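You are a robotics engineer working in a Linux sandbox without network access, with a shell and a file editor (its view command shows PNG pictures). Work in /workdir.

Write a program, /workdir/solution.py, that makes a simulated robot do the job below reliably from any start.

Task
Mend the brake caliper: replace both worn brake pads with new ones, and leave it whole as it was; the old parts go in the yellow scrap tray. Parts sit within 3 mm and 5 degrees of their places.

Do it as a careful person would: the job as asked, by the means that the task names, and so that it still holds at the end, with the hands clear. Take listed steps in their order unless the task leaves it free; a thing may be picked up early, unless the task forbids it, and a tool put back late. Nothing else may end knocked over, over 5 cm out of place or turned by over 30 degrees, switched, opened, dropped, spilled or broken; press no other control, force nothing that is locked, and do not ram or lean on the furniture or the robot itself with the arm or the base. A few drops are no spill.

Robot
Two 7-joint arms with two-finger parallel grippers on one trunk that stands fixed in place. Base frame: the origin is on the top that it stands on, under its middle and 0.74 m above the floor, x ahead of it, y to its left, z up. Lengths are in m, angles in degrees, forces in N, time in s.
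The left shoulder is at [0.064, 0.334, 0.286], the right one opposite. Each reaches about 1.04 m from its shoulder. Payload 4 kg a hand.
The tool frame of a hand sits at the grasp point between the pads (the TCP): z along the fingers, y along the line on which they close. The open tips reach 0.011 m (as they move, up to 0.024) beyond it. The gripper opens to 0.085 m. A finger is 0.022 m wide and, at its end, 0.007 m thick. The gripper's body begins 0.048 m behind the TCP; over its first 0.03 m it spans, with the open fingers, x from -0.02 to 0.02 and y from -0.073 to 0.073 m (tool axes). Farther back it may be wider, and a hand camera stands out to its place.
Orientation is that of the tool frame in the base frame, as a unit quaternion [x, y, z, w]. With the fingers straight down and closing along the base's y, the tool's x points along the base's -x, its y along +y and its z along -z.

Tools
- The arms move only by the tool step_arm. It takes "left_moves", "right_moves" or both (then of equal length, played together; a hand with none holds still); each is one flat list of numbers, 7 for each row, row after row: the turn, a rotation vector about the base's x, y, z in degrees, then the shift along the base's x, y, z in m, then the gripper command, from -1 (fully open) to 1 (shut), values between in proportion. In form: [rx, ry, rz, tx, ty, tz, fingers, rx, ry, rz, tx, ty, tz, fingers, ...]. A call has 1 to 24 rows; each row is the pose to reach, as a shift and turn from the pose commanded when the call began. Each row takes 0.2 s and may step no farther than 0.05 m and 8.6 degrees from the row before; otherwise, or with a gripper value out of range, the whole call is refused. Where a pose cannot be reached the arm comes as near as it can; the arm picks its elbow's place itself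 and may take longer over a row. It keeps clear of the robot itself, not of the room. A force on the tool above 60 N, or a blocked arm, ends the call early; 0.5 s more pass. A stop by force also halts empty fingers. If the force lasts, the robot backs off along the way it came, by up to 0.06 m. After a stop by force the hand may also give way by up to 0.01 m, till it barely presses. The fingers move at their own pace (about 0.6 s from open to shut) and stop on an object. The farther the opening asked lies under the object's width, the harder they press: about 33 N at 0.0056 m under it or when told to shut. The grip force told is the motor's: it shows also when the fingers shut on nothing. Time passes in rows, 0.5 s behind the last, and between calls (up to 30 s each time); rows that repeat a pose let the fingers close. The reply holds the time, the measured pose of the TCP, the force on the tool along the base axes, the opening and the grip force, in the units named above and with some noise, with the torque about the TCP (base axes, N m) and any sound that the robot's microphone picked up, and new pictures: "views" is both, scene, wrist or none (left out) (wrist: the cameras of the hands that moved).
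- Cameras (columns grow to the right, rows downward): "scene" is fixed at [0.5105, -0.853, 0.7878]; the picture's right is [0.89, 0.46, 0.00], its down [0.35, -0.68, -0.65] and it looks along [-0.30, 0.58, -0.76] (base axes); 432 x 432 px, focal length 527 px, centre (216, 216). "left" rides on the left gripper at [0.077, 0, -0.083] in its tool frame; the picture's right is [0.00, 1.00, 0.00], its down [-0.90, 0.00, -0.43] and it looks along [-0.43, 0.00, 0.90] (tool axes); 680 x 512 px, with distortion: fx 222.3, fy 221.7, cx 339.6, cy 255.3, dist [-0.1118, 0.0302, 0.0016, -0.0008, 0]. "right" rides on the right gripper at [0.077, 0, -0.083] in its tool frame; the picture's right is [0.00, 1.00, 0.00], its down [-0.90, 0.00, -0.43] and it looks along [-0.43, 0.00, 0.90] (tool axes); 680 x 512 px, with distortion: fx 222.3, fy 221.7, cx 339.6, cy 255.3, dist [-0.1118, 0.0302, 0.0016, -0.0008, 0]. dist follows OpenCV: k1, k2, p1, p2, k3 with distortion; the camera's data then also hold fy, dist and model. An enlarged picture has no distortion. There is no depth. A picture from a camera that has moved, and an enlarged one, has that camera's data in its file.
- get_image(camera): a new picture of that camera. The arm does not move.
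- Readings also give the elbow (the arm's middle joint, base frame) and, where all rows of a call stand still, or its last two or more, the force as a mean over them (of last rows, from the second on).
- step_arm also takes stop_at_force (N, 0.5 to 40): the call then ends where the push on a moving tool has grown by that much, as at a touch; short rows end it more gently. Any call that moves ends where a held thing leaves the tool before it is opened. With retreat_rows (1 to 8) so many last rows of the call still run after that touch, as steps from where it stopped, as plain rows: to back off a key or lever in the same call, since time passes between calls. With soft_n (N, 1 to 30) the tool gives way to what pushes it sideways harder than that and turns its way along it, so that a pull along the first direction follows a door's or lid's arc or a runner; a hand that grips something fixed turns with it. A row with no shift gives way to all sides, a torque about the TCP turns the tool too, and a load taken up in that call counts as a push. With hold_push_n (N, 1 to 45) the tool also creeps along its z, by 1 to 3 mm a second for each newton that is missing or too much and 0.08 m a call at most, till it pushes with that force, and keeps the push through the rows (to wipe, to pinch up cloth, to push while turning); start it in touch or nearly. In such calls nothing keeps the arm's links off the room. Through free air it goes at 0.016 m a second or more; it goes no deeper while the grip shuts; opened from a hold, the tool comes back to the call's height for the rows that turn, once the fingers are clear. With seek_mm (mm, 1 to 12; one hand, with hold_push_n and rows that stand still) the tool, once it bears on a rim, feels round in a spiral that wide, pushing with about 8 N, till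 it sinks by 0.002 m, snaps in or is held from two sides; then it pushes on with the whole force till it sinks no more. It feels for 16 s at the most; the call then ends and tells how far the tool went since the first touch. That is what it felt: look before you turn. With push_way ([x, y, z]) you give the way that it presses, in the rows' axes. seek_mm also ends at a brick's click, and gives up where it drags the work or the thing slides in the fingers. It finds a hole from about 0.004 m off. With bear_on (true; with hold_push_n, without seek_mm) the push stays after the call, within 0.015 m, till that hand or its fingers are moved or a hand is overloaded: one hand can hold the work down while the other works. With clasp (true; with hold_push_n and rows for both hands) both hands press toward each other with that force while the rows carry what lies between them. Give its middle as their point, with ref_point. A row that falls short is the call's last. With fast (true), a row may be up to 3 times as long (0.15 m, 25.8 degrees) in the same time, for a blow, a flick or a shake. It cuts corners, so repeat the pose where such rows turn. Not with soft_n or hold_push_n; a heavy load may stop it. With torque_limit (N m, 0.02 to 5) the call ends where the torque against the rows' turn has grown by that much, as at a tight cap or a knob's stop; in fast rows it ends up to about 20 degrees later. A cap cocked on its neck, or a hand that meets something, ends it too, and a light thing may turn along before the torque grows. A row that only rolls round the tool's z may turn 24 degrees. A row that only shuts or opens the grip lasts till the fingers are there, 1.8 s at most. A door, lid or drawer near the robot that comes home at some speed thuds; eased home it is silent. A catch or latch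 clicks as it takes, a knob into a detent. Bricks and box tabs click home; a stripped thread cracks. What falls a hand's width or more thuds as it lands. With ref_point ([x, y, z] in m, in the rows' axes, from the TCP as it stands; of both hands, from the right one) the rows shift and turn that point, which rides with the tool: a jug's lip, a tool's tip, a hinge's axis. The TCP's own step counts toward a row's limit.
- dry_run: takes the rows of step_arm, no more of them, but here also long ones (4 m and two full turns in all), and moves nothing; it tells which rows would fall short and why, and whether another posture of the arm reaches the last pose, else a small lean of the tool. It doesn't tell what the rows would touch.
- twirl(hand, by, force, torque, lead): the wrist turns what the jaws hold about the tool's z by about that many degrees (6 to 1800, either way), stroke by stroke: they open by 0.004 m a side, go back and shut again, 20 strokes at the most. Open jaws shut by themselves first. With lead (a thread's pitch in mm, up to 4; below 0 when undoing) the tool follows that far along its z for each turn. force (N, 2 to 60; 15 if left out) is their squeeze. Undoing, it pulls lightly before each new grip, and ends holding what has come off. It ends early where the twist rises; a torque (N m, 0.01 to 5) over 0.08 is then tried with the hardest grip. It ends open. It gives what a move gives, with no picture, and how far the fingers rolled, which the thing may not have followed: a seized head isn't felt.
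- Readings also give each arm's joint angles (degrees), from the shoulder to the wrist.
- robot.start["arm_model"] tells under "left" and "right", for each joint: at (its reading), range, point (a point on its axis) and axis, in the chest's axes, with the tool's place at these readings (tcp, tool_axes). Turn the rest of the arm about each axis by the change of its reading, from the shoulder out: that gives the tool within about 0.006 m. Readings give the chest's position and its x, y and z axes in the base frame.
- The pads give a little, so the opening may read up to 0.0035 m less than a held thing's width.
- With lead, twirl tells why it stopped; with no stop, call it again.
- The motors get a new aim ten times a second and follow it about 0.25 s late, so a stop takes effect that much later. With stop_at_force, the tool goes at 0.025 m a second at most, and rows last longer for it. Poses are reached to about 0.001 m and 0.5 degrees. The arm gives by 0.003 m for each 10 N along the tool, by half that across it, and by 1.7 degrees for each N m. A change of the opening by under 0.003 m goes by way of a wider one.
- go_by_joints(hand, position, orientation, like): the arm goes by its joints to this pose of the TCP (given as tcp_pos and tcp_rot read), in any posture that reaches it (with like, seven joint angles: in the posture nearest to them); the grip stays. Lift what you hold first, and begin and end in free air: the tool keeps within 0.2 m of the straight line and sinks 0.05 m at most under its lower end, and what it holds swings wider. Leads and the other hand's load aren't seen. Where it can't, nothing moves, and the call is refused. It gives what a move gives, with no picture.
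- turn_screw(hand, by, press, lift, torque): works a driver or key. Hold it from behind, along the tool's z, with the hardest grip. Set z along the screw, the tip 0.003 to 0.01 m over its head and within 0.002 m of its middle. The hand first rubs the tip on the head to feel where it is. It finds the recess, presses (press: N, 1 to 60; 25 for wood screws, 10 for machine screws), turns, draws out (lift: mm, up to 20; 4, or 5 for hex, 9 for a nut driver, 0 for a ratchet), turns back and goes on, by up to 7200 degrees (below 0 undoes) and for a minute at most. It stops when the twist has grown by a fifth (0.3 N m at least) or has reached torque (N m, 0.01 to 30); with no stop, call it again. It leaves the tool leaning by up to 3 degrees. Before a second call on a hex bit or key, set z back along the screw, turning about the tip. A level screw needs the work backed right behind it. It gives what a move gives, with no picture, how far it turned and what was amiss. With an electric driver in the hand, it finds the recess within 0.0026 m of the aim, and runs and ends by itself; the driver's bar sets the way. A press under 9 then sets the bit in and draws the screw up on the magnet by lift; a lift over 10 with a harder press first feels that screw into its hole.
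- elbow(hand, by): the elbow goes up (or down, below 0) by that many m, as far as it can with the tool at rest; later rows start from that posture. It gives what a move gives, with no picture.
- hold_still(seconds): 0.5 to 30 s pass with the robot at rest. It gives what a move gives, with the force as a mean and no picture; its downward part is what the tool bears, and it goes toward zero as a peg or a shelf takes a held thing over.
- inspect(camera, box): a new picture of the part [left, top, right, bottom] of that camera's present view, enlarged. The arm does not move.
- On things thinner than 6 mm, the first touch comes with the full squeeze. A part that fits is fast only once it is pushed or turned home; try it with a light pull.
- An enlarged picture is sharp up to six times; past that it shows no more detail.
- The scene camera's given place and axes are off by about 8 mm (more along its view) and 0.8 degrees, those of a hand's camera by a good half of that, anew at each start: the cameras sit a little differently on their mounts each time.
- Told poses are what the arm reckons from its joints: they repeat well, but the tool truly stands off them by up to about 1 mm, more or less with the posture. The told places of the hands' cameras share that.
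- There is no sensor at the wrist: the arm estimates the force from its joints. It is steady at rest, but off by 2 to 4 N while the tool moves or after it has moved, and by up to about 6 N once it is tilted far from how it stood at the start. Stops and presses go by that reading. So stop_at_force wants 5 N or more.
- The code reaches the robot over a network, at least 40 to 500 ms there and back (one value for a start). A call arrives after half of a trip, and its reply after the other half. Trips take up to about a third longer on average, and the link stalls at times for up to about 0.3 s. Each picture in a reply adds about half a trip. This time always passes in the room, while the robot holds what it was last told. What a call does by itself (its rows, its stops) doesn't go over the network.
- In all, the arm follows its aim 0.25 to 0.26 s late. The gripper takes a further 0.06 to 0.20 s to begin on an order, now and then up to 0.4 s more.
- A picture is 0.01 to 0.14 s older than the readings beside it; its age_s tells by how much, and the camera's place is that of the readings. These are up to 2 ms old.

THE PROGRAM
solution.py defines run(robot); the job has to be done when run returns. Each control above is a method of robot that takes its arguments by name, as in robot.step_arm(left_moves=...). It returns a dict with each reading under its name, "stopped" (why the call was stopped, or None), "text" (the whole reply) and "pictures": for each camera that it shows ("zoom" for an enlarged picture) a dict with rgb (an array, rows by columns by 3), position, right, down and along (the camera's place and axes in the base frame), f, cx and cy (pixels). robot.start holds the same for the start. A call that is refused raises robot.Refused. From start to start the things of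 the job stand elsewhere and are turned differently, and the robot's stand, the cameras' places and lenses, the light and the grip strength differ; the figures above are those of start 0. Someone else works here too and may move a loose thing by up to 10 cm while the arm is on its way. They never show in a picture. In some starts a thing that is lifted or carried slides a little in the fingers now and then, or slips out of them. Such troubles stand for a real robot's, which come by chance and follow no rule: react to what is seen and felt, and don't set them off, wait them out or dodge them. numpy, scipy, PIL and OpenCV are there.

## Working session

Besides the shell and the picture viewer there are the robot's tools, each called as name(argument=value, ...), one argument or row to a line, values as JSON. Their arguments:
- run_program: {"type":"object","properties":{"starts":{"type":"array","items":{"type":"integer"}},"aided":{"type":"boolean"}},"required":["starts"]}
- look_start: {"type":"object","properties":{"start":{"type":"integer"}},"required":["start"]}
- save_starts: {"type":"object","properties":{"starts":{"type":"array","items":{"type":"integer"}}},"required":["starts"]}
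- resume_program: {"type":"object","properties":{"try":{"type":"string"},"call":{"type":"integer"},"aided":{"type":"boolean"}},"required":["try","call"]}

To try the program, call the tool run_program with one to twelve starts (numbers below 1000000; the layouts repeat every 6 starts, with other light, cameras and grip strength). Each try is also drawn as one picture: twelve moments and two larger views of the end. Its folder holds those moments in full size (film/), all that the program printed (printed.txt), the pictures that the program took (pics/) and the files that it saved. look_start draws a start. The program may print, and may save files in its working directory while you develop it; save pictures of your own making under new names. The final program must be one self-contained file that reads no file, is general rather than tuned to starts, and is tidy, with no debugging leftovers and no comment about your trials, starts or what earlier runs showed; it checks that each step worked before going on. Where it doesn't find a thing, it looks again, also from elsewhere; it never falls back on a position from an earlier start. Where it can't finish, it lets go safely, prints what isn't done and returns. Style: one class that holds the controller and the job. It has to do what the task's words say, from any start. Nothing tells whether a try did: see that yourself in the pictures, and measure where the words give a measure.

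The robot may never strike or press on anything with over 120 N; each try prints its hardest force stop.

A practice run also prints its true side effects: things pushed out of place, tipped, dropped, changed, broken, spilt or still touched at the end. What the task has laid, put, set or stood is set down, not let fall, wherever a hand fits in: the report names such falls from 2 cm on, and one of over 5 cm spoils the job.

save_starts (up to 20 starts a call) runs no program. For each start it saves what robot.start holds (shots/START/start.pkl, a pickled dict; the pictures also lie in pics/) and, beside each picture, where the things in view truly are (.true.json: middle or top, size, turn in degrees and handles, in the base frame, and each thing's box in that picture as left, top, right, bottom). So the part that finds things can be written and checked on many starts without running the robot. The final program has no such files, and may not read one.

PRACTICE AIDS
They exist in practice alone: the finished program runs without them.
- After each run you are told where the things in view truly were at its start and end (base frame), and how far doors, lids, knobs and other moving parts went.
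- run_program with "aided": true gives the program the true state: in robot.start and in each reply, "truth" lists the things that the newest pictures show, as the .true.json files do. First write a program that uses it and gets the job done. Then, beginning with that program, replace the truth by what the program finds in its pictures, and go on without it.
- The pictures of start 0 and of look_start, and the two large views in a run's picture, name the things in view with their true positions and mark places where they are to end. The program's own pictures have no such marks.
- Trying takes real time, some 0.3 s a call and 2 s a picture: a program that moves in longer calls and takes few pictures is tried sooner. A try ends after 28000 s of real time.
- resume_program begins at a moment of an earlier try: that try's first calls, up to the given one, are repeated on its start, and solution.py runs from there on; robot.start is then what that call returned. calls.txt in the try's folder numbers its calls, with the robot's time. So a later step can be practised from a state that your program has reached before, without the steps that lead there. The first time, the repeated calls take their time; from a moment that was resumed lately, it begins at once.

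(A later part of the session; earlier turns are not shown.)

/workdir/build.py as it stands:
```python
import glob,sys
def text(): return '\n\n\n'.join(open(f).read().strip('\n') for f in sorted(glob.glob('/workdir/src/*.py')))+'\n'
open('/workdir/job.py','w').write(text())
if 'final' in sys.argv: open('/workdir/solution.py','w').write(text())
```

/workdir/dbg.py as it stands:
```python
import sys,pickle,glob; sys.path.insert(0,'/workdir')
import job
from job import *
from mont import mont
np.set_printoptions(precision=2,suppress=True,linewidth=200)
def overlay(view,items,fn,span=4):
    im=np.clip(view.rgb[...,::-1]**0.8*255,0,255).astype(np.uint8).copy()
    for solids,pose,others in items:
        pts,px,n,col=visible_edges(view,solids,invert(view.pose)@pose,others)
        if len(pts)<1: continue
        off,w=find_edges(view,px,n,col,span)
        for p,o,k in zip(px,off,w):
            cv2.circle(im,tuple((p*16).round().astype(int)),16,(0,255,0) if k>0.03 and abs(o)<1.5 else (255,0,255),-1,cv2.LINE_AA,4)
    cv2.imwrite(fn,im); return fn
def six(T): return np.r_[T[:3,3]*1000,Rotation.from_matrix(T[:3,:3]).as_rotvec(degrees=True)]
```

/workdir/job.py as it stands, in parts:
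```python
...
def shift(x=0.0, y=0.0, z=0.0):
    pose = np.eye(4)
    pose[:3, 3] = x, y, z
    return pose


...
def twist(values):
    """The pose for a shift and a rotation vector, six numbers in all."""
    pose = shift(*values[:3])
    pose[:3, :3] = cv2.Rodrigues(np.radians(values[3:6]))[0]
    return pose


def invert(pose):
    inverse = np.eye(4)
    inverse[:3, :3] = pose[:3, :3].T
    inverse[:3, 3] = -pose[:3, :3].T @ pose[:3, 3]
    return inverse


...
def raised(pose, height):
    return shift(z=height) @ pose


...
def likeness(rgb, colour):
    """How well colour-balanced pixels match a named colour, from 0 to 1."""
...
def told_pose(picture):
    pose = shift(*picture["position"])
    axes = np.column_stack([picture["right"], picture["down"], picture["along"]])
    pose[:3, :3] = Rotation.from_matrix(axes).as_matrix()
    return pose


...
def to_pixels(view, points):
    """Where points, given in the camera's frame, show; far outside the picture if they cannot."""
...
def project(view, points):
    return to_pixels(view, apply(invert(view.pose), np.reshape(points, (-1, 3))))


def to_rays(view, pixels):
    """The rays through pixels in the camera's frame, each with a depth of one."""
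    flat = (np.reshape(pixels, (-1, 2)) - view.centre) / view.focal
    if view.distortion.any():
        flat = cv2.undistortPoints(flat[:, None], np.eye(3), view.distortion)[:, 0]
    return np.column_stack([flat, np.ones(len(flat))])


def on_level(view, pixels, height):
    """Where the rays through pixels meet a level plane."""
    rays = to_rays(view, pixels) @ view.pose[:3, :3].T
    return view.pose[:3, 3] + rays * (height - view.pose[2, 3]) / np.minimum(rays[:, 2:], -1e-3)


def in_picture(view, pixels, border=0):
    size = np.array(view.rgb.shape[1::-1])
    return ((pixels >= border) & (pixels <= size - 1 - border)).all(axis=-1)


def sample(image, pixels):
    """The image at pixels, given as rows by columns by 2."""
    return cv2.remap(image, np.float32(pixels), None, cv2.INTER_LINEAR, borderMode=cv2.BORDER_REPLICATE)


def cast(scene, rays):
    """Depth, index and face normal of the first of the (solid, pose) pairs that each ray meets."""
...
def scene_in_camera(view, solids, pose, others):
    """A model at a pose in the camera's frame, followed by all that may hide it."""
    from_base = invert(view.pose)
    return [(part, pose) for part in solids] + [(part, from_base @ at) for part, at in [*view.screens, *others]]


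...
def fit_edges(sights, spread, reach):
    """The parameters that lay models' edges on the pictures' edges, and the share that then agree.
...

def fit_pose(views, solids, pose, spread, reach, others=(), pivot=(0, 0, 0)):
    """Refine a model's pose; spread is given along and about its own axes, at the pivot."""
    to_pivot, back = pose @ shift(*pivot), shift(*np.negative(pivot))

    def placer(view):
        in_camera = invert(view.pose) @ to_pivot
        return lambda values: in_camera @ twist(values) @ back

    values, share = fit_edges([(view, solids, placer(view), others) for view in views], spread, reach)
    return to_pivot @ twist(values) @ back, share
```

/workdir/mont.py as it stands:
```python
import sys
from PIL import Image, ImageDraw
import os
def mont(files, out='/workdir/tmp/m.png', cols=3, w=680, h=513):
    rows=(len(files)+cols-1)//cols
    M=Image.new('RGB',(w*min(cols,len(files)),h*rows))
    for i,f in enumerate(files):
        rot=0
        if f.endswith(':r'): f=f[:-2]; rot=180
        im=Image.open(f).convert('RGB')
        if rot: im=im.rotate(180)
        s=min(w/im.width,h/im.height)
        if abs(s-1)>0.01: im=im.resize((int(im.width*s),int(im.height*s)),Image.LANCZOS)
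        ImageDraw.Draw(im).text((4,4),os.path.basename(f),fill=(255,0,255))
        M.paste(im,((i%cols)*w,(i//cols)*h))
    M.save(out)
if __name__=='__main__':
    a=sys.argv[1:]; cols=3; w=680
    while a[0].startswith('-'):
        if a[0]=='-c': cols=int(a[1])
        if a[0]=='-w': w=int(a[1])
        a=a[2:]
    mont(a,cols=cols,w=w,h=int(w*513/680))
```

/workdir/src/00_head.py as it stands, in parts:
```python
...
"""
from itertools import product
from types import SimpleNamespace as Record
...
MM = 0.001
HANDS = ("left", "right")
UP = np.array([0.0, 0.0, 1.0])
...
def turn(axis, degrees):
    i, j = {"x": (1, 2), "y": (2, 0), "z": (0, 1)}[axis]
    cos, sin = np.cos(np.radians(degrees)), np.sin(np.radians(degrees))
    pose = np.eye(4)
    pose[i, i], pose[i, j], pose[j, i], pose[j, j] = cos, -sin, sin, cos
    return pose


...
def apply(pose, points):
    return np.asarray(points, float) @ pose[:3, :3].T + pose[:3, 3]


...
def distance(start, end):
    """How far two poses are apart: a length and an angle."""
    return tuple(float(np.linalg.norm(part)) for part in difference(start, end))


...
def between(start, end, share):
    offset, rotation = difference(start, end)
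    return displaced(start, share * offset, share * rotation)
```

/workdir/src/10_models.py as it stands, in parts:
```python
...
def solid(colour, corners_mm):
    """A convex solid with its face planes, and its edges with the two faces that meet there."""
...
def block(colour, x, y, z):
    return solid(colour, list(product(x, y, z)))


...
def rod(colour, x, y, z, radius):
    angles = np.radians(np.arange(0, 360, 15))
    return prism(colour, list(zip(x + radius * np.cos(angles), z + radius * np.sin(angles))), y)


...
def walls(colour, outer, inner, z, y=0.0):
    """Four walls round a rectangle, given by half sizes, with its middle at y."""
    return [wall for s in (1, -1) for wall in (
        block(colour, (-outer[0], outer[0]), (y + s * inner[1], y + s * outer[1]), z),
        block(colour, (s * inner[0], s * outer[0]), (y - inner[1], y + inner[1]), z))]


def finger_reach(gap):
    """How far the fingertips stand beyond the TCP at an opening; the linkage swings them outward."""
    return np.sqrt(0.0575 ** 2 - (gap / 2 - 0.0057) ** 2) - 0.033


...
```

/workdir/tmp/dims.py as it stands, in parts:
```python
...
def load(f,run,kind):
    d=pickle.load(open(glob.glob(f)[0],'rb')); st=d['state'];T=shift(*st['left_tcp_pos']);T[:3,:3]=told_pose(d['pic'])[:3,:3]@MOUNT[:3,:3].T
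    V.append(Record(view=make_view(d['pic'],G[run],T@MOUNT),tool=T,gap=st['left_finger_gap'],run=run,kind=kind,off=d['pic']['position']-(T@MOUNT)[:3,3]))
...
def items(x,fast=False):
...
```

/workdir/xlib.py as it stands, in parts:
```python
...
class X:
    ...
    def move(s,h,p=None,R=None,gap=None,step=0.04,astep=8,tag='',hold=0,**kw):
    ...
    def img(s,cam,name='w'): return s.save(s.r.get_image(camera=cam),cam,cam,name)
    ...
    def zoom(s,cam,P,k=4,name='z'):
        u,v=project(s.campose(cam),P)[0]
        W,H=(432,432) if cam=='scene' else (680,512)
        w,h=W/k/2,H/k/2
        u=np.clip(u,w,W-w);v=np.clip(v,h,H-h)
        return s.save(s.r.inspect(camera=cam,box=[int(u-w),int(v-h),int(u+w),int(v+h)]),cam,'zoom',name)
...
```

View /workdir/tmp/m.png

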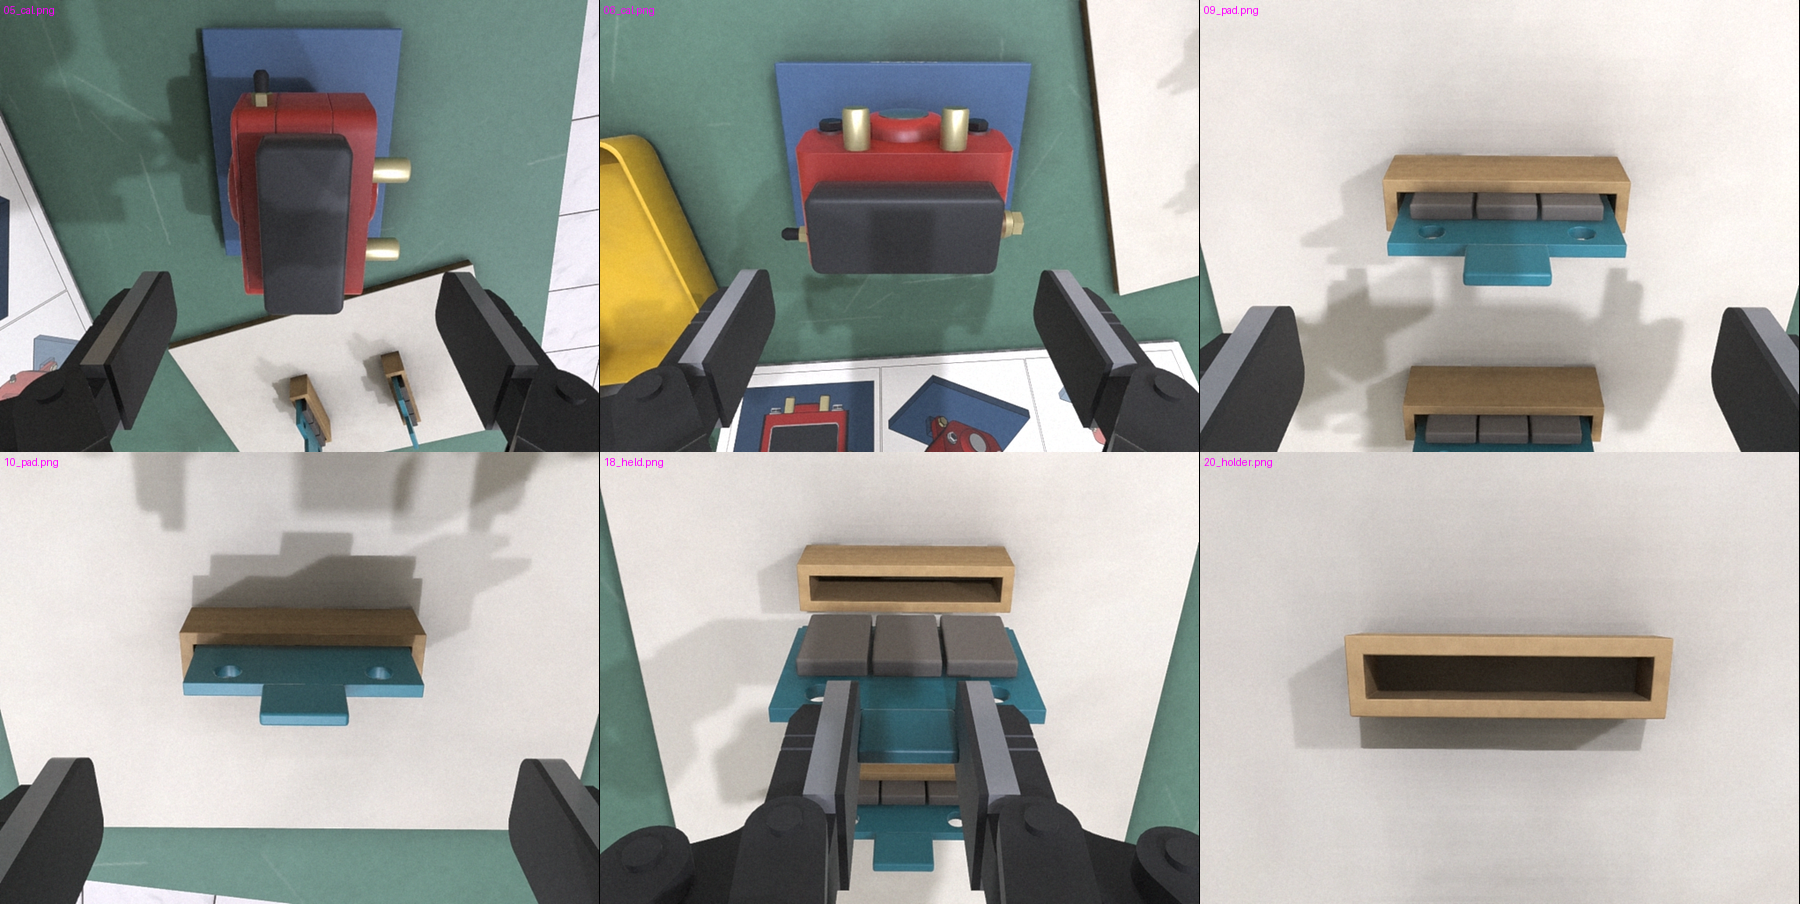

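```bash
cd /workdir && cat tmp/t.py; python3 - <<'E'
from dbg import *
np.set_printoptions(precision=4)
for f in ['00_hand','01_hand','05_cal','18_held']:
    d=pickle.load(open(f'runs/007_start9/d/{f}.pkl','rb')); p=d['pic']
    print(f,{k:v for k,v in p.items() if k!='rgb'},p['rgb'].shape)
    s=d['state']; T=shift(*s['left_tcp_pos']); T[:3,:3]=Rotation.from_quat(s['left_tcp_rot']).as_matrix()
    print(invert(T)@told_pose(p))
print(d['state'])
s=pickle.load(open('shots/0/start.pkl','rb')); print(s.keys()); print(s['arm_model']['left'])
E
cat runs/007_start9/calls.txt | head -20; cat runs/006_start3/printed.txt | cut -c1-260 | head -50
```

```text
import sys,time; sys.path.insert(0,'/workdir')
from dbg import *
MOUNT=shift(.0767,0,-.0829); a=np.radians(25.5); MOUNT[:3,:3]=np.array([[0,1,0],[-np.cos(a),0,-np.sin(a)],[-np.sin(a),0,np.cos(a)]]).T
eyes=pickle.load(open('tmp/eyes.pkl','rb'))
G=[colour_gains([pickle.load(open(f'shots/{s}/start.pkl','rb'))['pictures']['left']['rgb']]) for s in(3,9)]
for run,r,ids in [(1,7,[12,15]),(1,7,[12,14]),(1,7,[12]),(1,7,[5,15]),(1,7,[6,15]),(1,7,[7,14]),(1,7,[8,14]),(1,7,[12,13,14,15]),(0,5,[1]),(0,5,[3]),(0,5,[1,4]),(0,4,[2,7]),(0,4,[2,10])]:
    S=[];t=time.time()
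    for i in ids:
        d=pickle.load(open(glob.glob(f'runs/00{r}*/d/{i:02d}*pkl')[0],'rb'))
        S.append((make_view(d['pic'],G[run],np.eye(4)),finger_model(d['state']['left_finger_gap']),lambda v:invert(MOUNT@twist(v)),()))
    v,sh=fit_edges(S,[.005]*3+[.5]*3,.008); e=MOUNT@twist(v); E=e@invert(eyes[run])
    print(ids,six(twist(v)),round(sh,2),'err at tip',(apply(E,[0,0,.02])-[0,0,.02])*1000,'at 80mm',(apply(E,[0,0,.08])-[0,0,.08])*1000,round(time.time()-t,1))
00_hand {'position': array([0.8595, 0.406 , 0.7498]), 'right': array([-0.3325,  0.9431,  0.    ]), 'down': array([ 0.7103,  0.2504, -0.6578]), 'along': array([-0.6204, -0.2188, -0.7532]), 'f': 832.6, 'cx': 148.0, 'cy': 185.4, 'age_s': 0.091} (432, 432, 3)
[[-0.9911 -0.1026  0.0849  0.0009]
 [ 0.0814  0.0386  0.9959 -0.5813]
 [-0.1054  0.994  -0.0299 -0.0895]
 [ 0.      0.      0.      1.    ]]
01_hand {'position': array([0.8595, 0.406 , 0.7498]), 'right': array([-0.3325,  0.9431,  0.    ]), 'down': array([ 0.7103,  0.2504, -0.6578]), 'along': array([-0.6204, -0.2188, -0.7532]), 'f': 832.6, 'cx': 148.0, 'cy': 185.4, 'age_s': 0.035} (432, 432, 3)
[[ 0.0844  0.0384  0.9957 -0.5808]
 [ 0.9913  0.0982 -0.0878  0.0016]
 [-0.1012  0.9944 -0.0298 -0.0895]
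 [ 0.      0.      0.      1.    ]]
05_cal {'position': array([0.2455, 0.2274, 0.2537]), 'right': array([0.1939, 0.981 , 0.0015]), 'down': array([ 0.8846, -0.1755,  0.4322]), 'along': array([ 0.4243, -0.0824, -0.9018]), 'f': 405.8, 'cx': 342.3, 'cy': 237.6, 'age_s': 0.034} (513, 680, 3)
[[-0.0008 -0.9026 -0.4306  0.0766]
 [ 1.     -0.0004 -0.0009  0.0012]
 [ 0.0006 -0.4306  0.9026 -0.0833]
 [ 0.      0.      0.      1.    ]]
18_held {'position': array([0.5477, 0.3387, 0.2127]), 'right': array([ 0.9882,  0.1529, -0.002 ]), 'down': array([ 0.1387, -0.8908,  0.4327]), 'along': array([ 0.0644, -0.4279, -0.9016]), 'f': 635.7, 'cx': 341.2, 'cy': 190.2, 'age_s': 0.033} (513, 680, 3)
[[ 0.0006 -0.9021 -0.4315  0.0781]
 [ 1.      0.0008 -0.0002  0.0005]
 [ 0.0005 -0.4315  0.9021 -0.0832]
 [ 0.      0.      0.      1.    ]]
{'stopped': None, 'time_s': 127.9, 'left_tcp_pos': [0.559, 0.2613, 0.1296], 'left_tcp_rot': [0.651, 0.759, -0.001, 0.0], 'left_wrist_force': [0.3, -0.4, -4.2], 'left_ft_torque': [0.09, 0.05, 0.05], 'left_finger_gap': 0.022, 'left_finger_force': 32.1, 'left_joint angles': [23.9, 38.0, 26.5, 90.4, -19.5, 56.3, -90.2], 'left_elbow': [0.3011, 0.23, 0.616], 'right_tcp_pos': [0.3502, -0.2995, 0.4202], 'right_tcp_rot': [0.0, 1.0, 0.0, 0.0], 'right_wrist_force': [-0.6, -0.9, 0.6], 'right_ft_torque': [0.19, -0.09, -0.07], 'right_finger_gap': 0.0852, 'right_finger_force': 0.1, 'right_joint angles': [20.8, -3.4, 13.9, 89.0, 0.8, 94.4, 173.1], 'right_elbow': [0.04, -0.344, 0.7061], "left joints allow a turn about the tool's z of": [330.0, -120.0], 'chest position': [-0.0002, -0.0001, 0.2857], 'chest axes': [[1.0, 0.0, 0.0], [0.0, 1.0, 0.0], [0.0, 0.0, 1.0]]}
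dict_keys(['stopped', 'text', 'time_s', 'left_tcp_pos', 'left_tcp_rot', 'left_wrist_force', 'left_ft_torque', 'left_finger_gap', 'left_finger_force', 'left_joint angles', 'left_elbow', 'right_tcp_pos', 'right_tcp_rot', 'right_wrist_force', 'right_ft_torque', 'right_finger_gap', 'right_finger_force', 'right_joint angles', 'right_elbow', 'chest position', 'chest axes', 'pictures', 'arm_model'])
{'at': [43.98, 33.77, 2.88, 45.31, -1.66, 100.85, 138.16], 'range': [[-175.0, 175.0], [-126.0, 126.0], [-175.0, 175.0], [2.0, 145.0], [-175.0, 175.0], [-117.0, 117.0], [-175.0, 175.0]], 'point': [[0.06, 0.33, -0.1283], [0.0637, 0.3339, 0.0], [0.1523, 0.2573, 0.1749], [0.2322, 0.1713, 0.3496], [0.3804, 0.0299, 0.389], [0.4577, -0.0397, 0.4091], [0.4577, -0.0401, 0.2417]], 'axis': [[0.0, 0.0, -1.0], [0.6944, 0.7196, 0.0], [0.4, -0.386, 0.8313], [0.6634, 0.7477, 0.028], [0.7309, -0.6556, 0.1899], [0.6678, 0.7444, -0.0005], [0.0009, -0.0015, -1.0]], 'slides': [False, False, False, False, False, False, False], 'tcp': [0.4578, -0.0403, 0.0996], 'tool_axes': [[-1.0, 0.001, -0.0009], [0.001, 1.0, -0.0015], [0.0009, -0.0015, -1.0]]}
1 3.1 s step_arm
2 17.3 s go_by_joints
3 17.4 s inspect
4 31.8 s go_by_joints
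5 31.9 s inspect
6 41.9 s go_by_joints
7 42.0 s inspect
8 43.5 s step_arm
9 43.6 s inspect
10 48.8 s go_by_joints
11 48.9 s inspect
12 50.4 s step_arm
13 54.6 s go_by_joints
14 55.4 s step_arm
15 55.5 s inspect
16 70.0 s go_by_joints
17 70.9 s step_arm
18 71.0 s inspect
19 76.4 s go_by_joints
20 77.2 s step_arm
 t=106.8 left p=[0.3219, 0.22, 0.17] F=[-1.2, -0.1, -1.6] T=[0.01, -0.2, -0.19] gap=0.0125 gf=0.1 q=[78, 66, 119, 128, -53, 96, -111]  
 t=109.3 left p=[0.322, 0.2204, 0.1386] F=[-1.0, 0.5, 0.6] T=[-0.1, -0.34, -0.04] gap=0.0119 gf=0.1 q=[77, 68, 115, 131, -57, 93, -109] stopped in row 4 (left hand): the force on the tool changed by as much as was asked; the commanded pose now lies on the row'
grip t=111.3 left p=[0.3218, 0.2204, 0.1386] F=[-1.9, 0.1, 0.2] T=[0.01, -0.38, -0.08] gap=0.004 gf=19.7 q=[77, 68, 115, 131, -57, 93, -109]  
lift t=112.7 left p=[0.3221, 0.2199, 0.1385] F=[-3.8, 0.8, 8.8] T=[0.05, -0.22, -0.1] gap=0.004 gf=19.8 q=[77, 68, 115, 131, -57, 93, -109]  
lift t=114.2 left p=[0.3222, 0.2199, 0.1385] F=[-1.4, -0.1, 0.5] T=[0.04, -0.28, -0.09] gap=0.004 gf=19.5 q=[77, 68, 115, 131, -57, 93, -109]  
lift t=115.8 left p=[0.3219, 0.22, 0.1534] F=[-1.0, -0.8, -1.5] T=[0.11, -0.24, -0.22] gap=0.004 gf=19.7 q=[78, 67, 117, 130, -55, 94, -110]  
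lift t=118.2 left p=[0.3217, 0.2199, 0.194] F=[-1.0, -1.4, -1.1] T=[0.18, -0.18, -0.17] gap=0.004 gf=20.1 q=[79, 63, 122, 126, -50, 97, -113]  
     {'name': 'pad pin', 'centre': [0.35, 0.257, 0.096], 'size': [0.012, 0.012, 0.072], 'yaw': 168.0, 'tilt': 94, 'foot_top_z': [0.087, 0.106]}
     {'name': 'pad pin', 'centre': [0.309, 0.264, 0.096], 'size': [0.012, 0.012, 0.072], 'yaw': 168.0, 'tilt': 94, 'foot_top_z': [0.087, 0.106]}
     {'name': 'worn brake pad', 'centre': [0.319, 0.203, 0.09], 'size': [0.065, 0.005, 0.06], 'yaw': 169.0, 'tilt': 0, 'foot_top_z': [0.06, 0.12]}
     {'name': 'worn brake pad', 'centre': [0.322, 0.219, 0.145], 'size': [0.065, 0.005, 0.06], 'yaw': -11.0, 'tilt': 0, 'foot_top_z': [0.115, 0.175]}
 t=121.6 left p=[0.2959, 0.0846, 0.1992] F=[-1.3, -0.8, -2.0] T=[0.11, -0.15, -0.05] gap=0.004 gf=19.7 q=[99, 64, 116, 116, -56, 100, -143]  
 t=124.2 left p=[0.2446, 0.0841, 0.0988] F=[-1.1, -1.1, -1.3] T=[0.14, -0.27, -0.02] gap=0.004 gf=19.4 q=[108, 51, 89, 131, -59, 65, -153]  
down t=126.3 left p=[0.245, 0.0835, 0.0803] F=[-1.8, -0.7, -0.5] T=[-0.09, -0.26, -0.04] gap=0.004 gf=19.8 q=[106, 53, 86, 132, -63, 64, -151] stopped in row 7 (left hand): the force on the tool changed by as much as was asked; the commanded pose now lies on t
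 t=128.7 left p=[0.2443, 0.0832, 0.08] F=[-1.6, -0.2, -0.8] T=[0.0, -0.27, -0.09] gap=0.0601 gf=0.1 q=[106, 53, 86, 132, -63, 64, -151]  
 t=130.3 left p=[0.2931, 0.0742, 0.1999] F=[-1.7, -1.0, -1.0] T=[0.0, -0.26, -0.27] gap=0.0601 gf=0.0 q=[106, 44, 98, 116, -45, 77, -162]  
     {'name': 'worn brake pad', 'centre': [0.319, 0.203, 0.09], 'size': [0.065, 0.005, 0.06], 'yaw': 169.0, 'tilt': 0, 'foot_top_z': [0.06, 0.12]}
     {'name': 'worn brake pad', 'centre': [0.245, 0.084, 0.03], 'size': [0.065, 0.005, 0.06], 'yaw': -11.0, 'tilt': 0, 'foot_top_z': [0.0, 0.06]}
 t=132.5 left p=[0.3179, 0.2027, 0.1694] F=[-1.1, -0.5, -0.7] T=[0.06, -0.32, -0.18] gap=0.0116 gf=0.1 q=[91, 37, 97, 128, -41, 64, -141]  
 t=134.8 left p=[0.3176, 0.2027, 0.1332] F=[-0.5, -0.4, -0.5] T=[0.04, -0.23, -0.01] gap=0.0116 gf=0.0 q=[86, 39, 90, 131, -47, 59, -136]  
grip t=136.5 left p=[0.3175, 0.2023, 0.1335] F=[-0.8, -0.7, -0.7] T=[0.01, -0.22, -0.02] gap=0.004 gf=20.1 q=[86, 39, 90, 131, -47, 59, -136]  
lift t=138.0 left p=[0.3175, 0.2023, 0.1353] F=[-0.9, 0.0, -1.7] T=[-0.03, -0.26, -0.16] gap=0.004 gf=19.5 q=[86, 39, 90, 131, -47, 59, -137]  
lift t=139.4 left p=[0.3174, 0.2023, 0.1382] F=[-0.9, -0.1, -1.7] T=[-0.04, -0.26, -0.22] gap=0.004 gf=19.5 q=[87, 39, 91, 131, -46, 60, -137]  
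lift t=141.1 left p=[0.3177, 0.2024, 0.1536] F=[-1.1, -0.7, -2.5] T=[0.08, -0.21, -0.17] gap=0.004 gf=19.6 q=[89, 38, 94, 129, -44, 62, -139]  
lift t=143.5 left p=[0.3178, 0.2026, 0.194] F=[-2.2, -1.3, -2.0] T=[0.21, -0.49, -0.21] gap=0.004 gf=19.5 q=[94, 36, 102, 125, -38, 68, -143]  
     {'name': 'pad pin', 'centre': [0.35, 0.257, 0.096], 'size': [0.012, 0.012, 0.072], 'yaw': 168.0, 'tilt': 94, 'foot_top_z': [0.086, 0.106]}
     {'name': 'pad pin', 'centre': [0.309, 0.264, 0.096], 'size': [0.012, 0.012, 0.072], 'yaw': 168.0, 'tilt': 94, 'foot_top_z': [0.087, 0.106]}
     {'name': 'worn brake pad', 'centre': [0.319, 0.203, 0.151], 'size': [0.065, 0.005, 0.06], 'yaw': 169.0, 'tilt': 0, 'foot_top_z': [0.121, 0.181]}
     {'name': 'worn brake pad', 'centre': [0.245, 0.084, 0.03], 'size': [0.065, 0.005, 0.06], 'yaw': -11.0, 'tilt': 0, 'foot_top_z': [0.0, 0.06]}
 t=146.2 left p=[0.2949, 0.0827, 0.1997] F=[-0.6, -0.9, -1.3] T=[0.07, 0.02, -0.19] gap=0.004 gf=19.3 q=[106, 44, 99, 116, -45, 77, -160]  
 t=147.8 left p=[0.3419, 0.0646, 0.0995] F=[-1.5, 0.4, -0.9] T=[-0.23, -0.35, -0.12] gap=0.004 gf=19.3 q=[92, 54, 82, 116, -59, 68, -153]  
down t=150.3 left p=[0.3418, 0.0637, 0.0737] F=[-2.3, -1.7, 0.1] T=[0.21, -0.32, -0.01] gap=0.004 gf=19.9 q=[90, 56, 78, 118, -62, 66, -151] stopped in row 8 (left hand): the force on the tool changed by as much as was asked; the commanded pose now lies on the
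 t=151.9 left p=[0.3419, 0.0639, 0.0736] F=[-1.9, -1.1, -0.2] T=[0.16, -0.37, -0.02] gap=0.0601 gf=0.0 q=[90, 56, 78, 118, -63, 66, -151]  
 t=153.6 left p=[0.2937, 0.0744, 0.1997] F=[-1.3, 0.2, -1.4] T=[0.03, -0.34, -0.19] gap=0.0601 gf=0.1 q=[106, 44, 98, 115, -45, 77, -162]  
     {'name': 'worn brake pad', 'centre': [0.348, 0.091, 0.003], 'size': [0.065, 0.005, 0.06], 'yaw': 169.0, 'tilt': 90, 'foot_top_z': [0.0, 0.005]}
     {'name': 'worn brake pad', 'centre': [0.245, 0.084, 0.03], 'size': [0.065, 0.005, 0.06], 'yaw': -11.0, 'tilt': 0, 'foot_top_z': [0.0, 0.06]}
 t=155.9 left p=[0.3964, 0.1979, 0.16] F=[-2.2, -1.1, 0.3] T=[0.13, -0.55, -0.05] gap=0.0851 gf=0.0 q=[75, 42, 85, 116, -46, 68, -139]  
 t=157.7 left p=[0.3194, 0.2115, 0.15] F=[-2.4, -0.5, -0.1] T=[0.19, -0.53, -0.11] gap=0.0851 gf=0.2 q=[87, 37, 93, 130, -44, 61, -137]  
 t=160.2 left p=[0.3207, 0.2114, 0.1496] F=[-1.3, -0.4, -0.1] T=[-0.03, -0.24, -0.18] gap=0.0851 gf=0.0 q=[85, 27, 82, 130, -35, 51, -104]  
 t=162.8 left p=[0.3204, 0.2114, 0.1495] F=[-1.9, 0.2, -0.5] T=[-0.11, -0.45, -0.12] gap=0.0851 gf=0.2 q=[78, 19, 68, 130, -25, 46, -72]  
 t=165.3 left p=[0.321, 0.2117, 0.1495] F=[-2.4, -1.6, -0.6] T=[0.18, -0.4, -0.12] gap=0.0851 gf=0.1 q=[69, 15, 55, 129, -18, 43, -36]  
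 t=167.8 left p=[0.3207, 0.2114, 0.1496] F=[-1.1, -0.7, -1.9] T=[0.03, -0.24, -0.19] gap=0.0851 gf=0.0 q=[60, 13, 42, 129, -13, 42, 2]  
     {'name': 'pad pin', 'centre': [0.35, 0.257, 0.096], 'size': [0.012, 0.012, 0.072], 'yaw': 168.0, 'tilt': 94, 'foot_top_z': [0.086, 0.106]}
     {'name': 'pad pin', 'centre': [0.309, 0.264, 0.096], 'size': [0.012, 0.012, 0.072], 'yaw': 168.0, 'tilt': 94, 'foot_top_z': [0.087, 0.106]}
     {'name': 'worn brake pad', 'centre': [0.348, 0.091, 0.003], 'size': [0.065, 0.005, 0.06], 'yaw': 169.0, 'tilt': 90, 'foot_top_z': [0.0, 0.005]}
     {'name': 'worn brake pad', 'centre': [0.245, 0.084, 0.03], 'size': [0.065, 0.005, 0.06], 'yaw': -11.0, 'tilt': 0, 'foot_top_z': [0.0, 0.06]}
```

```bash
cd /workdir && df -h /workdir | tail -1 && cat >> src/10_models.py <<'E'


def pin_model():
    """Origin where head and shaft meet, head toward -y."""
    return [rod("gold", 0, (-17, 0), 0, 5.85), rod(None, 0, (0, 55), 0, 3)]


def board_model():
    """The board with its two holders for new pads."""
    return [block("pale", (-110, 110), (-140, 140), (8.5, 9)), block(None, (-110, 110), (-140, 140), (0, 8.5)),
            *(wall for y in (-52.3, 37.7) for wall in walls("wood", (37.4, 8.75), (33.45, 4.95), (9, 31), y))]


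def tray_model():
    return [block("yellow", (-77, 77), (-92, 92), (0, 4)), *walls("yellow", (85, 100), (77, 92), (0, 40))]


def limb(start, end, radius):
    """A round bar between two points."""
    across = np.linalg.svd([np.subtract(end, start)])[2][1:]
    angles = np.radians(np.arange(0, 360, 22.5))
    ring = 1.01 * radius * np.column_stack([np.cos(angles), np.sin(angles)]) @ across
    return solid(None, np.concatenate([start + ring, end + ring]) / MM)


def corners_of(solids):
    return np.concatenate([part.corners for part in solids])


def middle_of(solids):
    corners = corners_of(solids)
    return (corners.min(axis=0) + corners.max(axis=0)) / 2


def resting(solids, attitude, x=0.0, y=0.0, level=0.0):
    """The pose in which a model, turned to an attitude, rests on a level with its middle over (x, y)."""
    middle = apply(attitude, middle_of(solids))
    return shift(x - middle[0], y - middle[1], level - apply(attitude, corners_of(solids))[:, 2].min()) @ attitude


def all_round(attitudes, step):
    return [turn("z", yaw) @ attitude for attitude in attitudes for yaw in range(0, 360, step)]
E
cat > src/15_arms.py <<'E'
# ----------------------------------------------------------------------------------------- arms

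FULL_GAP = 0.085
SHOULDERS = {"left": np.array([0.06, 0.33, 0.286]), "right": np.array([0.06, -0.33, 0.286])}
UPPER_ARM, FOREARM, HAND_LENGTH = 0.4208, 0.3144, 0.3095
CAMERA_MOUNT = shift(0.0767, 0, -0.0829) @ turn("y", -25.5) @ turn("z", 90)
TRUNK = [*(limb(shoulder * [1, 1, 0], shoulder + 0.05 * UP, 0.046) for shoulder in SHOULDERS.values()),
         limb((0, 0, 0), (0, 0, 0.1), 0.047), block(None, (-125, 70), (-30, 30), (85, 135)),
         limb((-0.06, 0, 0.1), (-0.15, 0, 0.8), 0.04)]

# A posture is six angles: those of the arm's joints but the third, which stays at zero so that the
# elbow is upright. They count about the axes z, y, y, z, y, z of the stretched arm.
JOINT_RANGES = np.array([(-165, 165), (-60, 110), (15, 144), (-140, 140), (-114, 114), (-170, 170)])
JOINT_SIGNS = {"left": np.array([-1, 1, 1, 1, 1, 1]), "right": np.array([1, 1, 1, -1, 1, -1])}
EASY_POSTURE = np.array([0, 20, 100, 0, 45, 0])


def posture_for(side, poses, near=EASY_POSTURE):
    """The posture of an arm for each of the tool's poses, with the wrist turned as in the one given."""
    wrist = poses[..., :3, 3] - HAND_LENGTH * poses[..., :3, 2] - SHOULDERS[side]
    x, y, z = np.moveaxis(wrist, -1, 0)
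    bend = np.arccos(np.clip((x * x + y * y + z * z - UPPER_ARM ** 2 - FOREARM ** 2) / (2 * UPPER_ARM * FOREARM), -1, 1))
    swing = np.arctan2(y, x)
    pitch = np.arctan2(np.hypot(x, y), z) - np.arctan2(FOREARM * np.sin(bend), UPPER_ARM + FOREARM * np.cos(bend))
    forearm = Rotation.from_euler("ZY", np.stack([swing, pitch + bend], axis=-1).reshape(-1, 2))
    rest = forearm.inv().as_matrix().reshape(*np.shape(x), 3, 3) @ poses[..., :3, :3]
    angles = np.degrees(np.stack([swing, pitch, bend, np.arctan2(rest[..., 1, 2], rest[..., 0, 2]),
                                  np.arccos(np.clip(rest[..., 2, 2], -1, 1)),
                                  np.arctan2(-rest[..., 2, 1], rest[..., 2, 0])], axis=-1))
    both = np.array([angles, angles * [1, 1, 1, 1, -1, 1] + [0, 0, 0, 180, 0, 180]])
    change = (both - near + 180) % 360 - 180
    strain = np.abs(change[..., 3:5]).sum(axis=-1, keepdims=True)
    return near + np.where(strain[0] <= strain[1], change[0], change[1])


def pose_in(side, posture):
    """The tool's pose in a posture."""
    pose = shift(*SHOULDERS[side])
    for axis, angle, length in zip("zyyzyz", posture, (0, UPPER_ARM, FOREARM, 0, HAND_LENGTH, 0)):
        pose = pose @ turn(axis, angle) @ shift(z=length)
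    return pose @ turn("z", 180)


def joint_reserve(postures):
    """How far the joint nearest to the end of its range is from it."""
    return np.minimum(postures - JOINT_RANGES[:, 0], JOINT_RANGES[:, 1] - postures).min(axis=-1)


def in_steps(poses, stride, angle=8.0):
    """Evenly spaced poses along the line through the given ones, from after the first to the last."""
    lengths = [max(np.divide(distance(a, b), (stride, angle))) + 1e-9 for a, b in zip(poses, poses[1:])]
    marks = np.concatenate([[0], np.cumsum(lengths)])
    stops = np.interp(np.linspace(0, marks[-1], int(np.ceil(marks[-1])) + 1), marks, np.arange(len(poses)))
    return [between(poses[int(stop)], poses[int(stop) + 1], stop % 1) for stop in stops[1:-1]] + [poses[-1]]


def balls_in(spans_mm, radius, margin):
    """Rows of (x, y, z, radius) for balls that fill a box and stand out of it by a margin; all given in mm."""
    axes = []
    for span in spans_mm:
        room = max(np.ptp(span) / 2 - radius, 0)
        axes.append(np.mean(span) + np.linspace(-room, room, int(np.ceil(1.3 * room / radius)) + 1))
    return np.array(list(product(*axes, [radius + margin]))) * MM


@lru_cache
def hand_balls(opening, gap):
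    """The hand at an opening, with the fingers as long as they are when closed to the gap."""
    half, tip = opening / 2 / MM, finger_reach(gap) / MM
    boxes = [((0, 0), (0, 0), (-320, -75), 38, 8), ((0, 0), (0, 0), (-310, -310), 55, 10),
             ((-62, -39), (-18, 18), (-107, -70), 10, 6), ((50, 86), (-14, 14), (-104, -77), 12, 7),
             ((30, 70), (-48, 48), (-160, -135), 14, 8), ((-20, 20), (-38, 38), (-86, -48), 19, 4)]
    for s in (1, -1):
        boxes += [((-11, 11), (s * half, s * (half + 7)), (tip - 37, tip), 3.5, 0.7),
                  ((-8, 8), (s * (half + 2), s * (half + 13.5)), (tip - 44, tip - 6), 5.5, 1),
                  ((-14, 14), (s * (half + 4), s * (half + 34)), (tip - 68, tip - 40), 14, 4),
                  ((-18, 18), (s * (half / 4 + 27), s * (half / 4 + 63)), (-96, -48), 18, 4)]
        boxes += [((x, x), (s * y, s * y), (tip - 0.5, tip - 0.5), 0.5, 0.7)
                  for x, y in product((-10.5, 10.5), (half + 0.5, half + 6.5))]
    return np.concatenate([balls_in(box[:3], *box[3:]) for box in boxes])


def gauge(obstacles):
    """A function for the least gap that balls, carried through poses, leave to the bench and (solid, pose) pairs."""
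    planes = [part.planes @ invert(pose) for part, pose in obstacles]
    firsts, planes = np.cumsum([0, *map(len, planes[:-1])]), np.concatenate(planes)

    def clearance(balls, poses):
        gaps = []
        for pose in poses:
            centres = apply(pose, balls[:, :3])
            outside = np.maximum.reduceat(centres @ planes[:, :3].T + planes[:, 3], firsts, axis=1).min(axis=1)
            gaps.append((np.minimum(outside, centres[:, 2]) - balls[:, 3]).min())
        return min(gaps)

    return clearance
E
sed -i 's/^from itertools import product/from functools import lru_cache\nfrom itertools import islice, product/' src/00_head.py
python3 build.py && python3 - <<'E'
from dbg import *
import time
print(CAMERA_MOUNT)
for s in range(6):
    st=pickle.load(open(f'shots/{s}/start.pkl','rb'))
    for h in HANDS:
        T=shift(*st[h+'_tcp_pos']); T[:3,:3]=Rotation.from_quat(st[h+'_tcp_rot']).as_matrix()
        q=np.delete(st[h+'_joint angles'],2)*JOINT_SIGNS[h]
        a=posture_for(h,T,q); print(s,h,T[:3,3],q,st[h+'_joint angles'][2],a,np.round(distance(pose_in(h,a),T),4))
for h,y in (('left',.25),('right',-.25)): print(posture_for(h,shift(.35,y,.47)@turn('y',180)))
print(hand_balls(.03,.022).shape)
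E
```

```text
/dev/vda        252G  1.6G   80G   2% /
[[ 0.   -0.9  -0.43  0.08]
 [ 1.    0.    0.    0.  ]
 [ 0.   -0.43  0.9  -0.08]
 [ 0.    0.    0.    1.  ]]
0 left [ 0.46 -0.04  0.39] [-44.   33.8  45.3  -1.7 100.8 138.2] 2.9 [-42.95  33.74  45.4   -0.01 100.69 137.16] [0. 0.]
0 right [ 0.38 -0.5   0.31] [ -0.4   8.   98.5   4.4  74.8 145.9] 32.8 [-28.5    7.79  97.68  -0.    74.54 151.5 ] [0. 0.]
1 left [0.41 0.47 0.38] [  -9.1    9.8   84.1   -6.1   88.1 -151.1] 38.2 [  21.66    9.16   83.18   -0.     87.66 -158.34] [0. 0.]
1 right [0.38 0.03 0.32] [  49.4   23.1   74.7    0.6   82.2 -132. ] 1.4 [  48.63   23.17   74.66    0.     82.17 -131.37] [0. 0.]
2 left [0.37 0.55 0.34] [  12.4    9.8   90.5   -4.5   80.8 -139.9] 27.3 [  34.7     9.65   89.86    0.     80.49 -145.3 ] [0. 0.]
2 right [0.38 0.02 0.37] [  47.7   21.5   68.     0.1   90.4 -132.6] 0.4 [  47.56   21.51   68.08    0.08   90.32 -132.33] [0. 0.]
3 left [0.38 0.5  0.34] [   4.     7.2   93.1   -3.4   80.4 -148.4] 27.2 [  27.29    7.26   92.43   -0.05   80.21 -152.58] [0. 0.]
3 right [0.38 0.01 0.29] [  46.3   22.2   82.4   -0.3   75.3 -133. ] -0.7 [  46.93   22.12   82.48   -0.01   75.24 -133.07] [0. 0.]
4 left [ 0.46 -0.01  0.37] [-37.1  30.2  55.3   3.1  94.6 137.9] -6.1 [-40.22  29.94  55.5    0.    94.56 139.78] [0. 0.]
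4 right [ 0.42 -0.63  0.3 ] [-32.3  21.7  80.6   4.4  78.2 136.2] 11.4 [-39.79  21.81  80.25   0.09  78.02 140.31] [0. 0.]
5 left [0.42 0.47 0.32] [ -28.2   16.2   93.6  -14.9   79.6 -141.9] 64.4 [  20.64   10.7    92.12   -0.11   77.22 -159.33] [0. 0.]
5 right [0.38 0.02 0.38] [  48.3   22.2   66.     0.2   91.8 -132.1] 0.4 [  48.17   22.17   66.07   -0.     91.75 -131.83] [0. 0.]
[-15.42  -0.69  77.31   0.   103.38 164.58]
[  15.42   -0.69   77.31    0.    103.38 -164.58]
(159, 4)
```

```bash
cd /workdir && python3 - <<'E'
s=open('src/20_vision.py').read()
i=s.index('def fit_pose(')
s=s[:i]+'''def fit_pose(views, solids, pose, spread, reach, others, pivot):
    """Refine a model's pose; spread is given along and about the axes of the pivot, a frame on the model."""
    to_pivot, back = pose @ pivot, invert(pivot)

    def placer(view):
        in_camera = invert(view.pose) @ to_pivot
        return lambda values: in_camera @ twist(values) @ back

    values, share = fit_edges([(view, solids, placer(view), others) for view in views], spread, reach)
    return to_pivot @ twist(values) @ back, share


def pixel_grid(low, high, count):
    return np.stack(np.meshgrid(*np.linspace(low, high, count).T), axis=-1)


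def colour_match(view, solids, pose, others):
    """How well a picture has a model's colours where they should show, from 0 to 1."""
    in_camera = invert(view.pose) @ pose
    outline = to_pixels(view, apply(in_camera, corners_of(solids)))
    outline = np.clip(outline, 0, np.array(view.rgb.shape[1::-1]) - 1)
    pixels = pixel_grid(outline.min(axis=0), outline.max(axis=0), 64)
    index = cast(scene_in_camera(view, solids, in_camera, others), to_rays(view, pixels))[1]
    seen, matches = sample(view.rgb, pixels).reshape(-1, 3), []
    for colour in {part.colour for part in solids} - {None}:
        expected = np.isin(index, [i for i, part in enumerate(solids) if part.colour == colour])
        if expected.sum() > 12:
            matches.append(likeness(seen[expected], colour).mean())
    return float(np.mean(matches)) if matches and np.ptp(outline, axis=0).min() > 10 else 0.0


def blobs(view, colour, level, least_area, others):
    """Points on a level under the unhidden patches of a colour."""
    mask = np.uint8(likeness(cv2.blur(view.rgb, (3, 3)), colour)[::2, ::2] > 0.5)
    rows, columns = np.nonzero(mask)
    rays = to_rays(view, 2.0 * np.column_stack([columns, rows]))
    fall = np.maximum(-rays @ view.pose[2, :3], 1e-3)
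    depth = (view.pose[2, 3] - level) / fall
    masks = [pair for pair in scene_in_camera(view, [], None, others) if pair[0].colour in (None, colour, "grey")]
    mask[rows, columns] = (cast(masks, rays)[1] < 0) & (fall > 0.45 * np.linalg.norm(rays, axis=1))
    count, labels, _, centres = cv2.connectedComponentsWithStats(mask)
    areas = np.bincount(labels[rows, columns], (2 * depth / view.focal[0]) ** 2, count)
    return [on_level(view, 2 * centres[i], level)[0] for i in np.argsort(-areas)[:12] if i and areas[i] > least_area]


def match_templates(view, solids, attitudes, point, level, others):
    """For each attitude, the pose near a point, resting on a level, where a model looks most like the picture.

    The result is a list of (score, pose), the best first.
    """
    middle = middle_of(solids)
    radius = np.linalg.norm(corners_of(solids) - middle, axis=1).max()
    sight = point - view.pose[:3, 3]
    aimed = Record(pose=view.pose.copy(), focal=np.full(2, 27 * np.linalg.norm(sight) / radius),
                   centre=np.zeros(2), distortion=np.zeros(5), screens=view.screens)
    aimed.pose[:3, :3] = Rotation.align_vectors([sight, view.pose[:3, 0]], [UP, (1, 0, 0)], [1e3, 1])[0].as_matrix()
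    rays = to_rays(aimed, pixel_grid((-55, -55), (55, 55), 111))
    pixels = project(view, apply(aimed.pose, rays)).reshape(111, 111, 2)
    blur = max(np.linalg.norm(pixels[55, 55] - pixels[55, 56]) / 3, 0.3)
    patch = sample(cv2.GaussianBlur(view.rgb, (0, 0), blur), pixels)
    hidden = cast(scene_in_camera(aimed, [], None, others), rays)[0] < np.linalg.norm(sight) - radius / 2
    shown = in_picture(view, pixels) & ~hidden.reshape(111, 111)
    maps = {colour: np.float32(np.where(shown, likeness(patch, colour), 0.4))
            for colour in {part.colour for part in solids} - {None}}
    colours = np.array([part.colour for part in solids] + [""])
    template_rays, matches = to_rays(aimed, pixel_grid((-31, -31), (31, 31), 63)), []
    for attitude in attitudes:
        height = apply(resting(solids, attitude, level=level), middle)[2]
        pose = resting(solids, attitude, *on_level(aimed, (0, 0), height)[0, :2], level)
        drawn = colours[cast([(part, invert(aimed.pose) @ pose) for part in solids], template_rays)[1]].reshape(63, 63)
        scores, total = np.zeros((49, 49)), 1e-6
        for colour, seen in maps.items():
            inside = drawn == colour
            around = ndimage.binary_dilation(inside, iterations=4) & ~inside
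            if inside.any():
                template = np.float32(inside / inside.sum() - 0.7 * around / around.sum())
                scores += np.sqrt(inside.sum()) * cv2.matchTemplate(seen, template, cv2.TM_CCORR)
                total += np.sqrt(inside.sum())
        best = np.array(np.unravel_index(scores.argmax(), scores.shape))[::-1] - 24
        matches.append((scores.max() / total, resting(solids, attitude, *on_level(aimed, best, height)[0, :2], level)))
    return sorted(matches, key=lambda match: -match[0])
'''
open('src/20_vision.py','w').write(s)
E
cat > /workdir/solution.py <<'E'
import sys,time; sys.path.insert(0,'/workdir')
from xlib import *
import job
def run(robot):
    x=X(robot)
    for h in sorted(('left','right'),key=lambda h:abs(x.pose(h)[0][1])):
        p,R=x.pose(h); T=job.shift(*p); T[:3,:3]=R
        a=job.posture_for(h,job.raised(T,.04)); G=job.shift(.36,.25 if h=='left' else -.25,.47)@job.turn('x',180); b=job.posture_for(h,G)
        for k in (0,.5,1):
            P=job.pose_in(h,a+(b-a)*k); x.move(h,P[:3,3],P[:3,:3])
    x.last=robot.hold_still(seconds=.5)
    allT={}
    for h in ('left','right'):
        x.img(h,h+'_wide')
        for t in x.T:
            if 'centre' in t: allT[t['name']]=t
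    for h in ('left','right'):
        x.zoom(h,x.pose(h)[0],2.3,h+'_open')
        for n,k in (('brake caliper',3.5),('yellow scrap tray',3.2),('brake pad board',2.5)):
            if n in allT: x.zoom(h,allT[n]['centre'],k,h+'_'+n.split()[-1])
        x.move(h,gap=.03); x.last=robot.hold_still(seconds=.5)
        x.zoom(h,x.pose(h)[0],2.3,h+'_half')
    x.img('scene','scene')
E
python3 build.py
```

```text
(no output)
```

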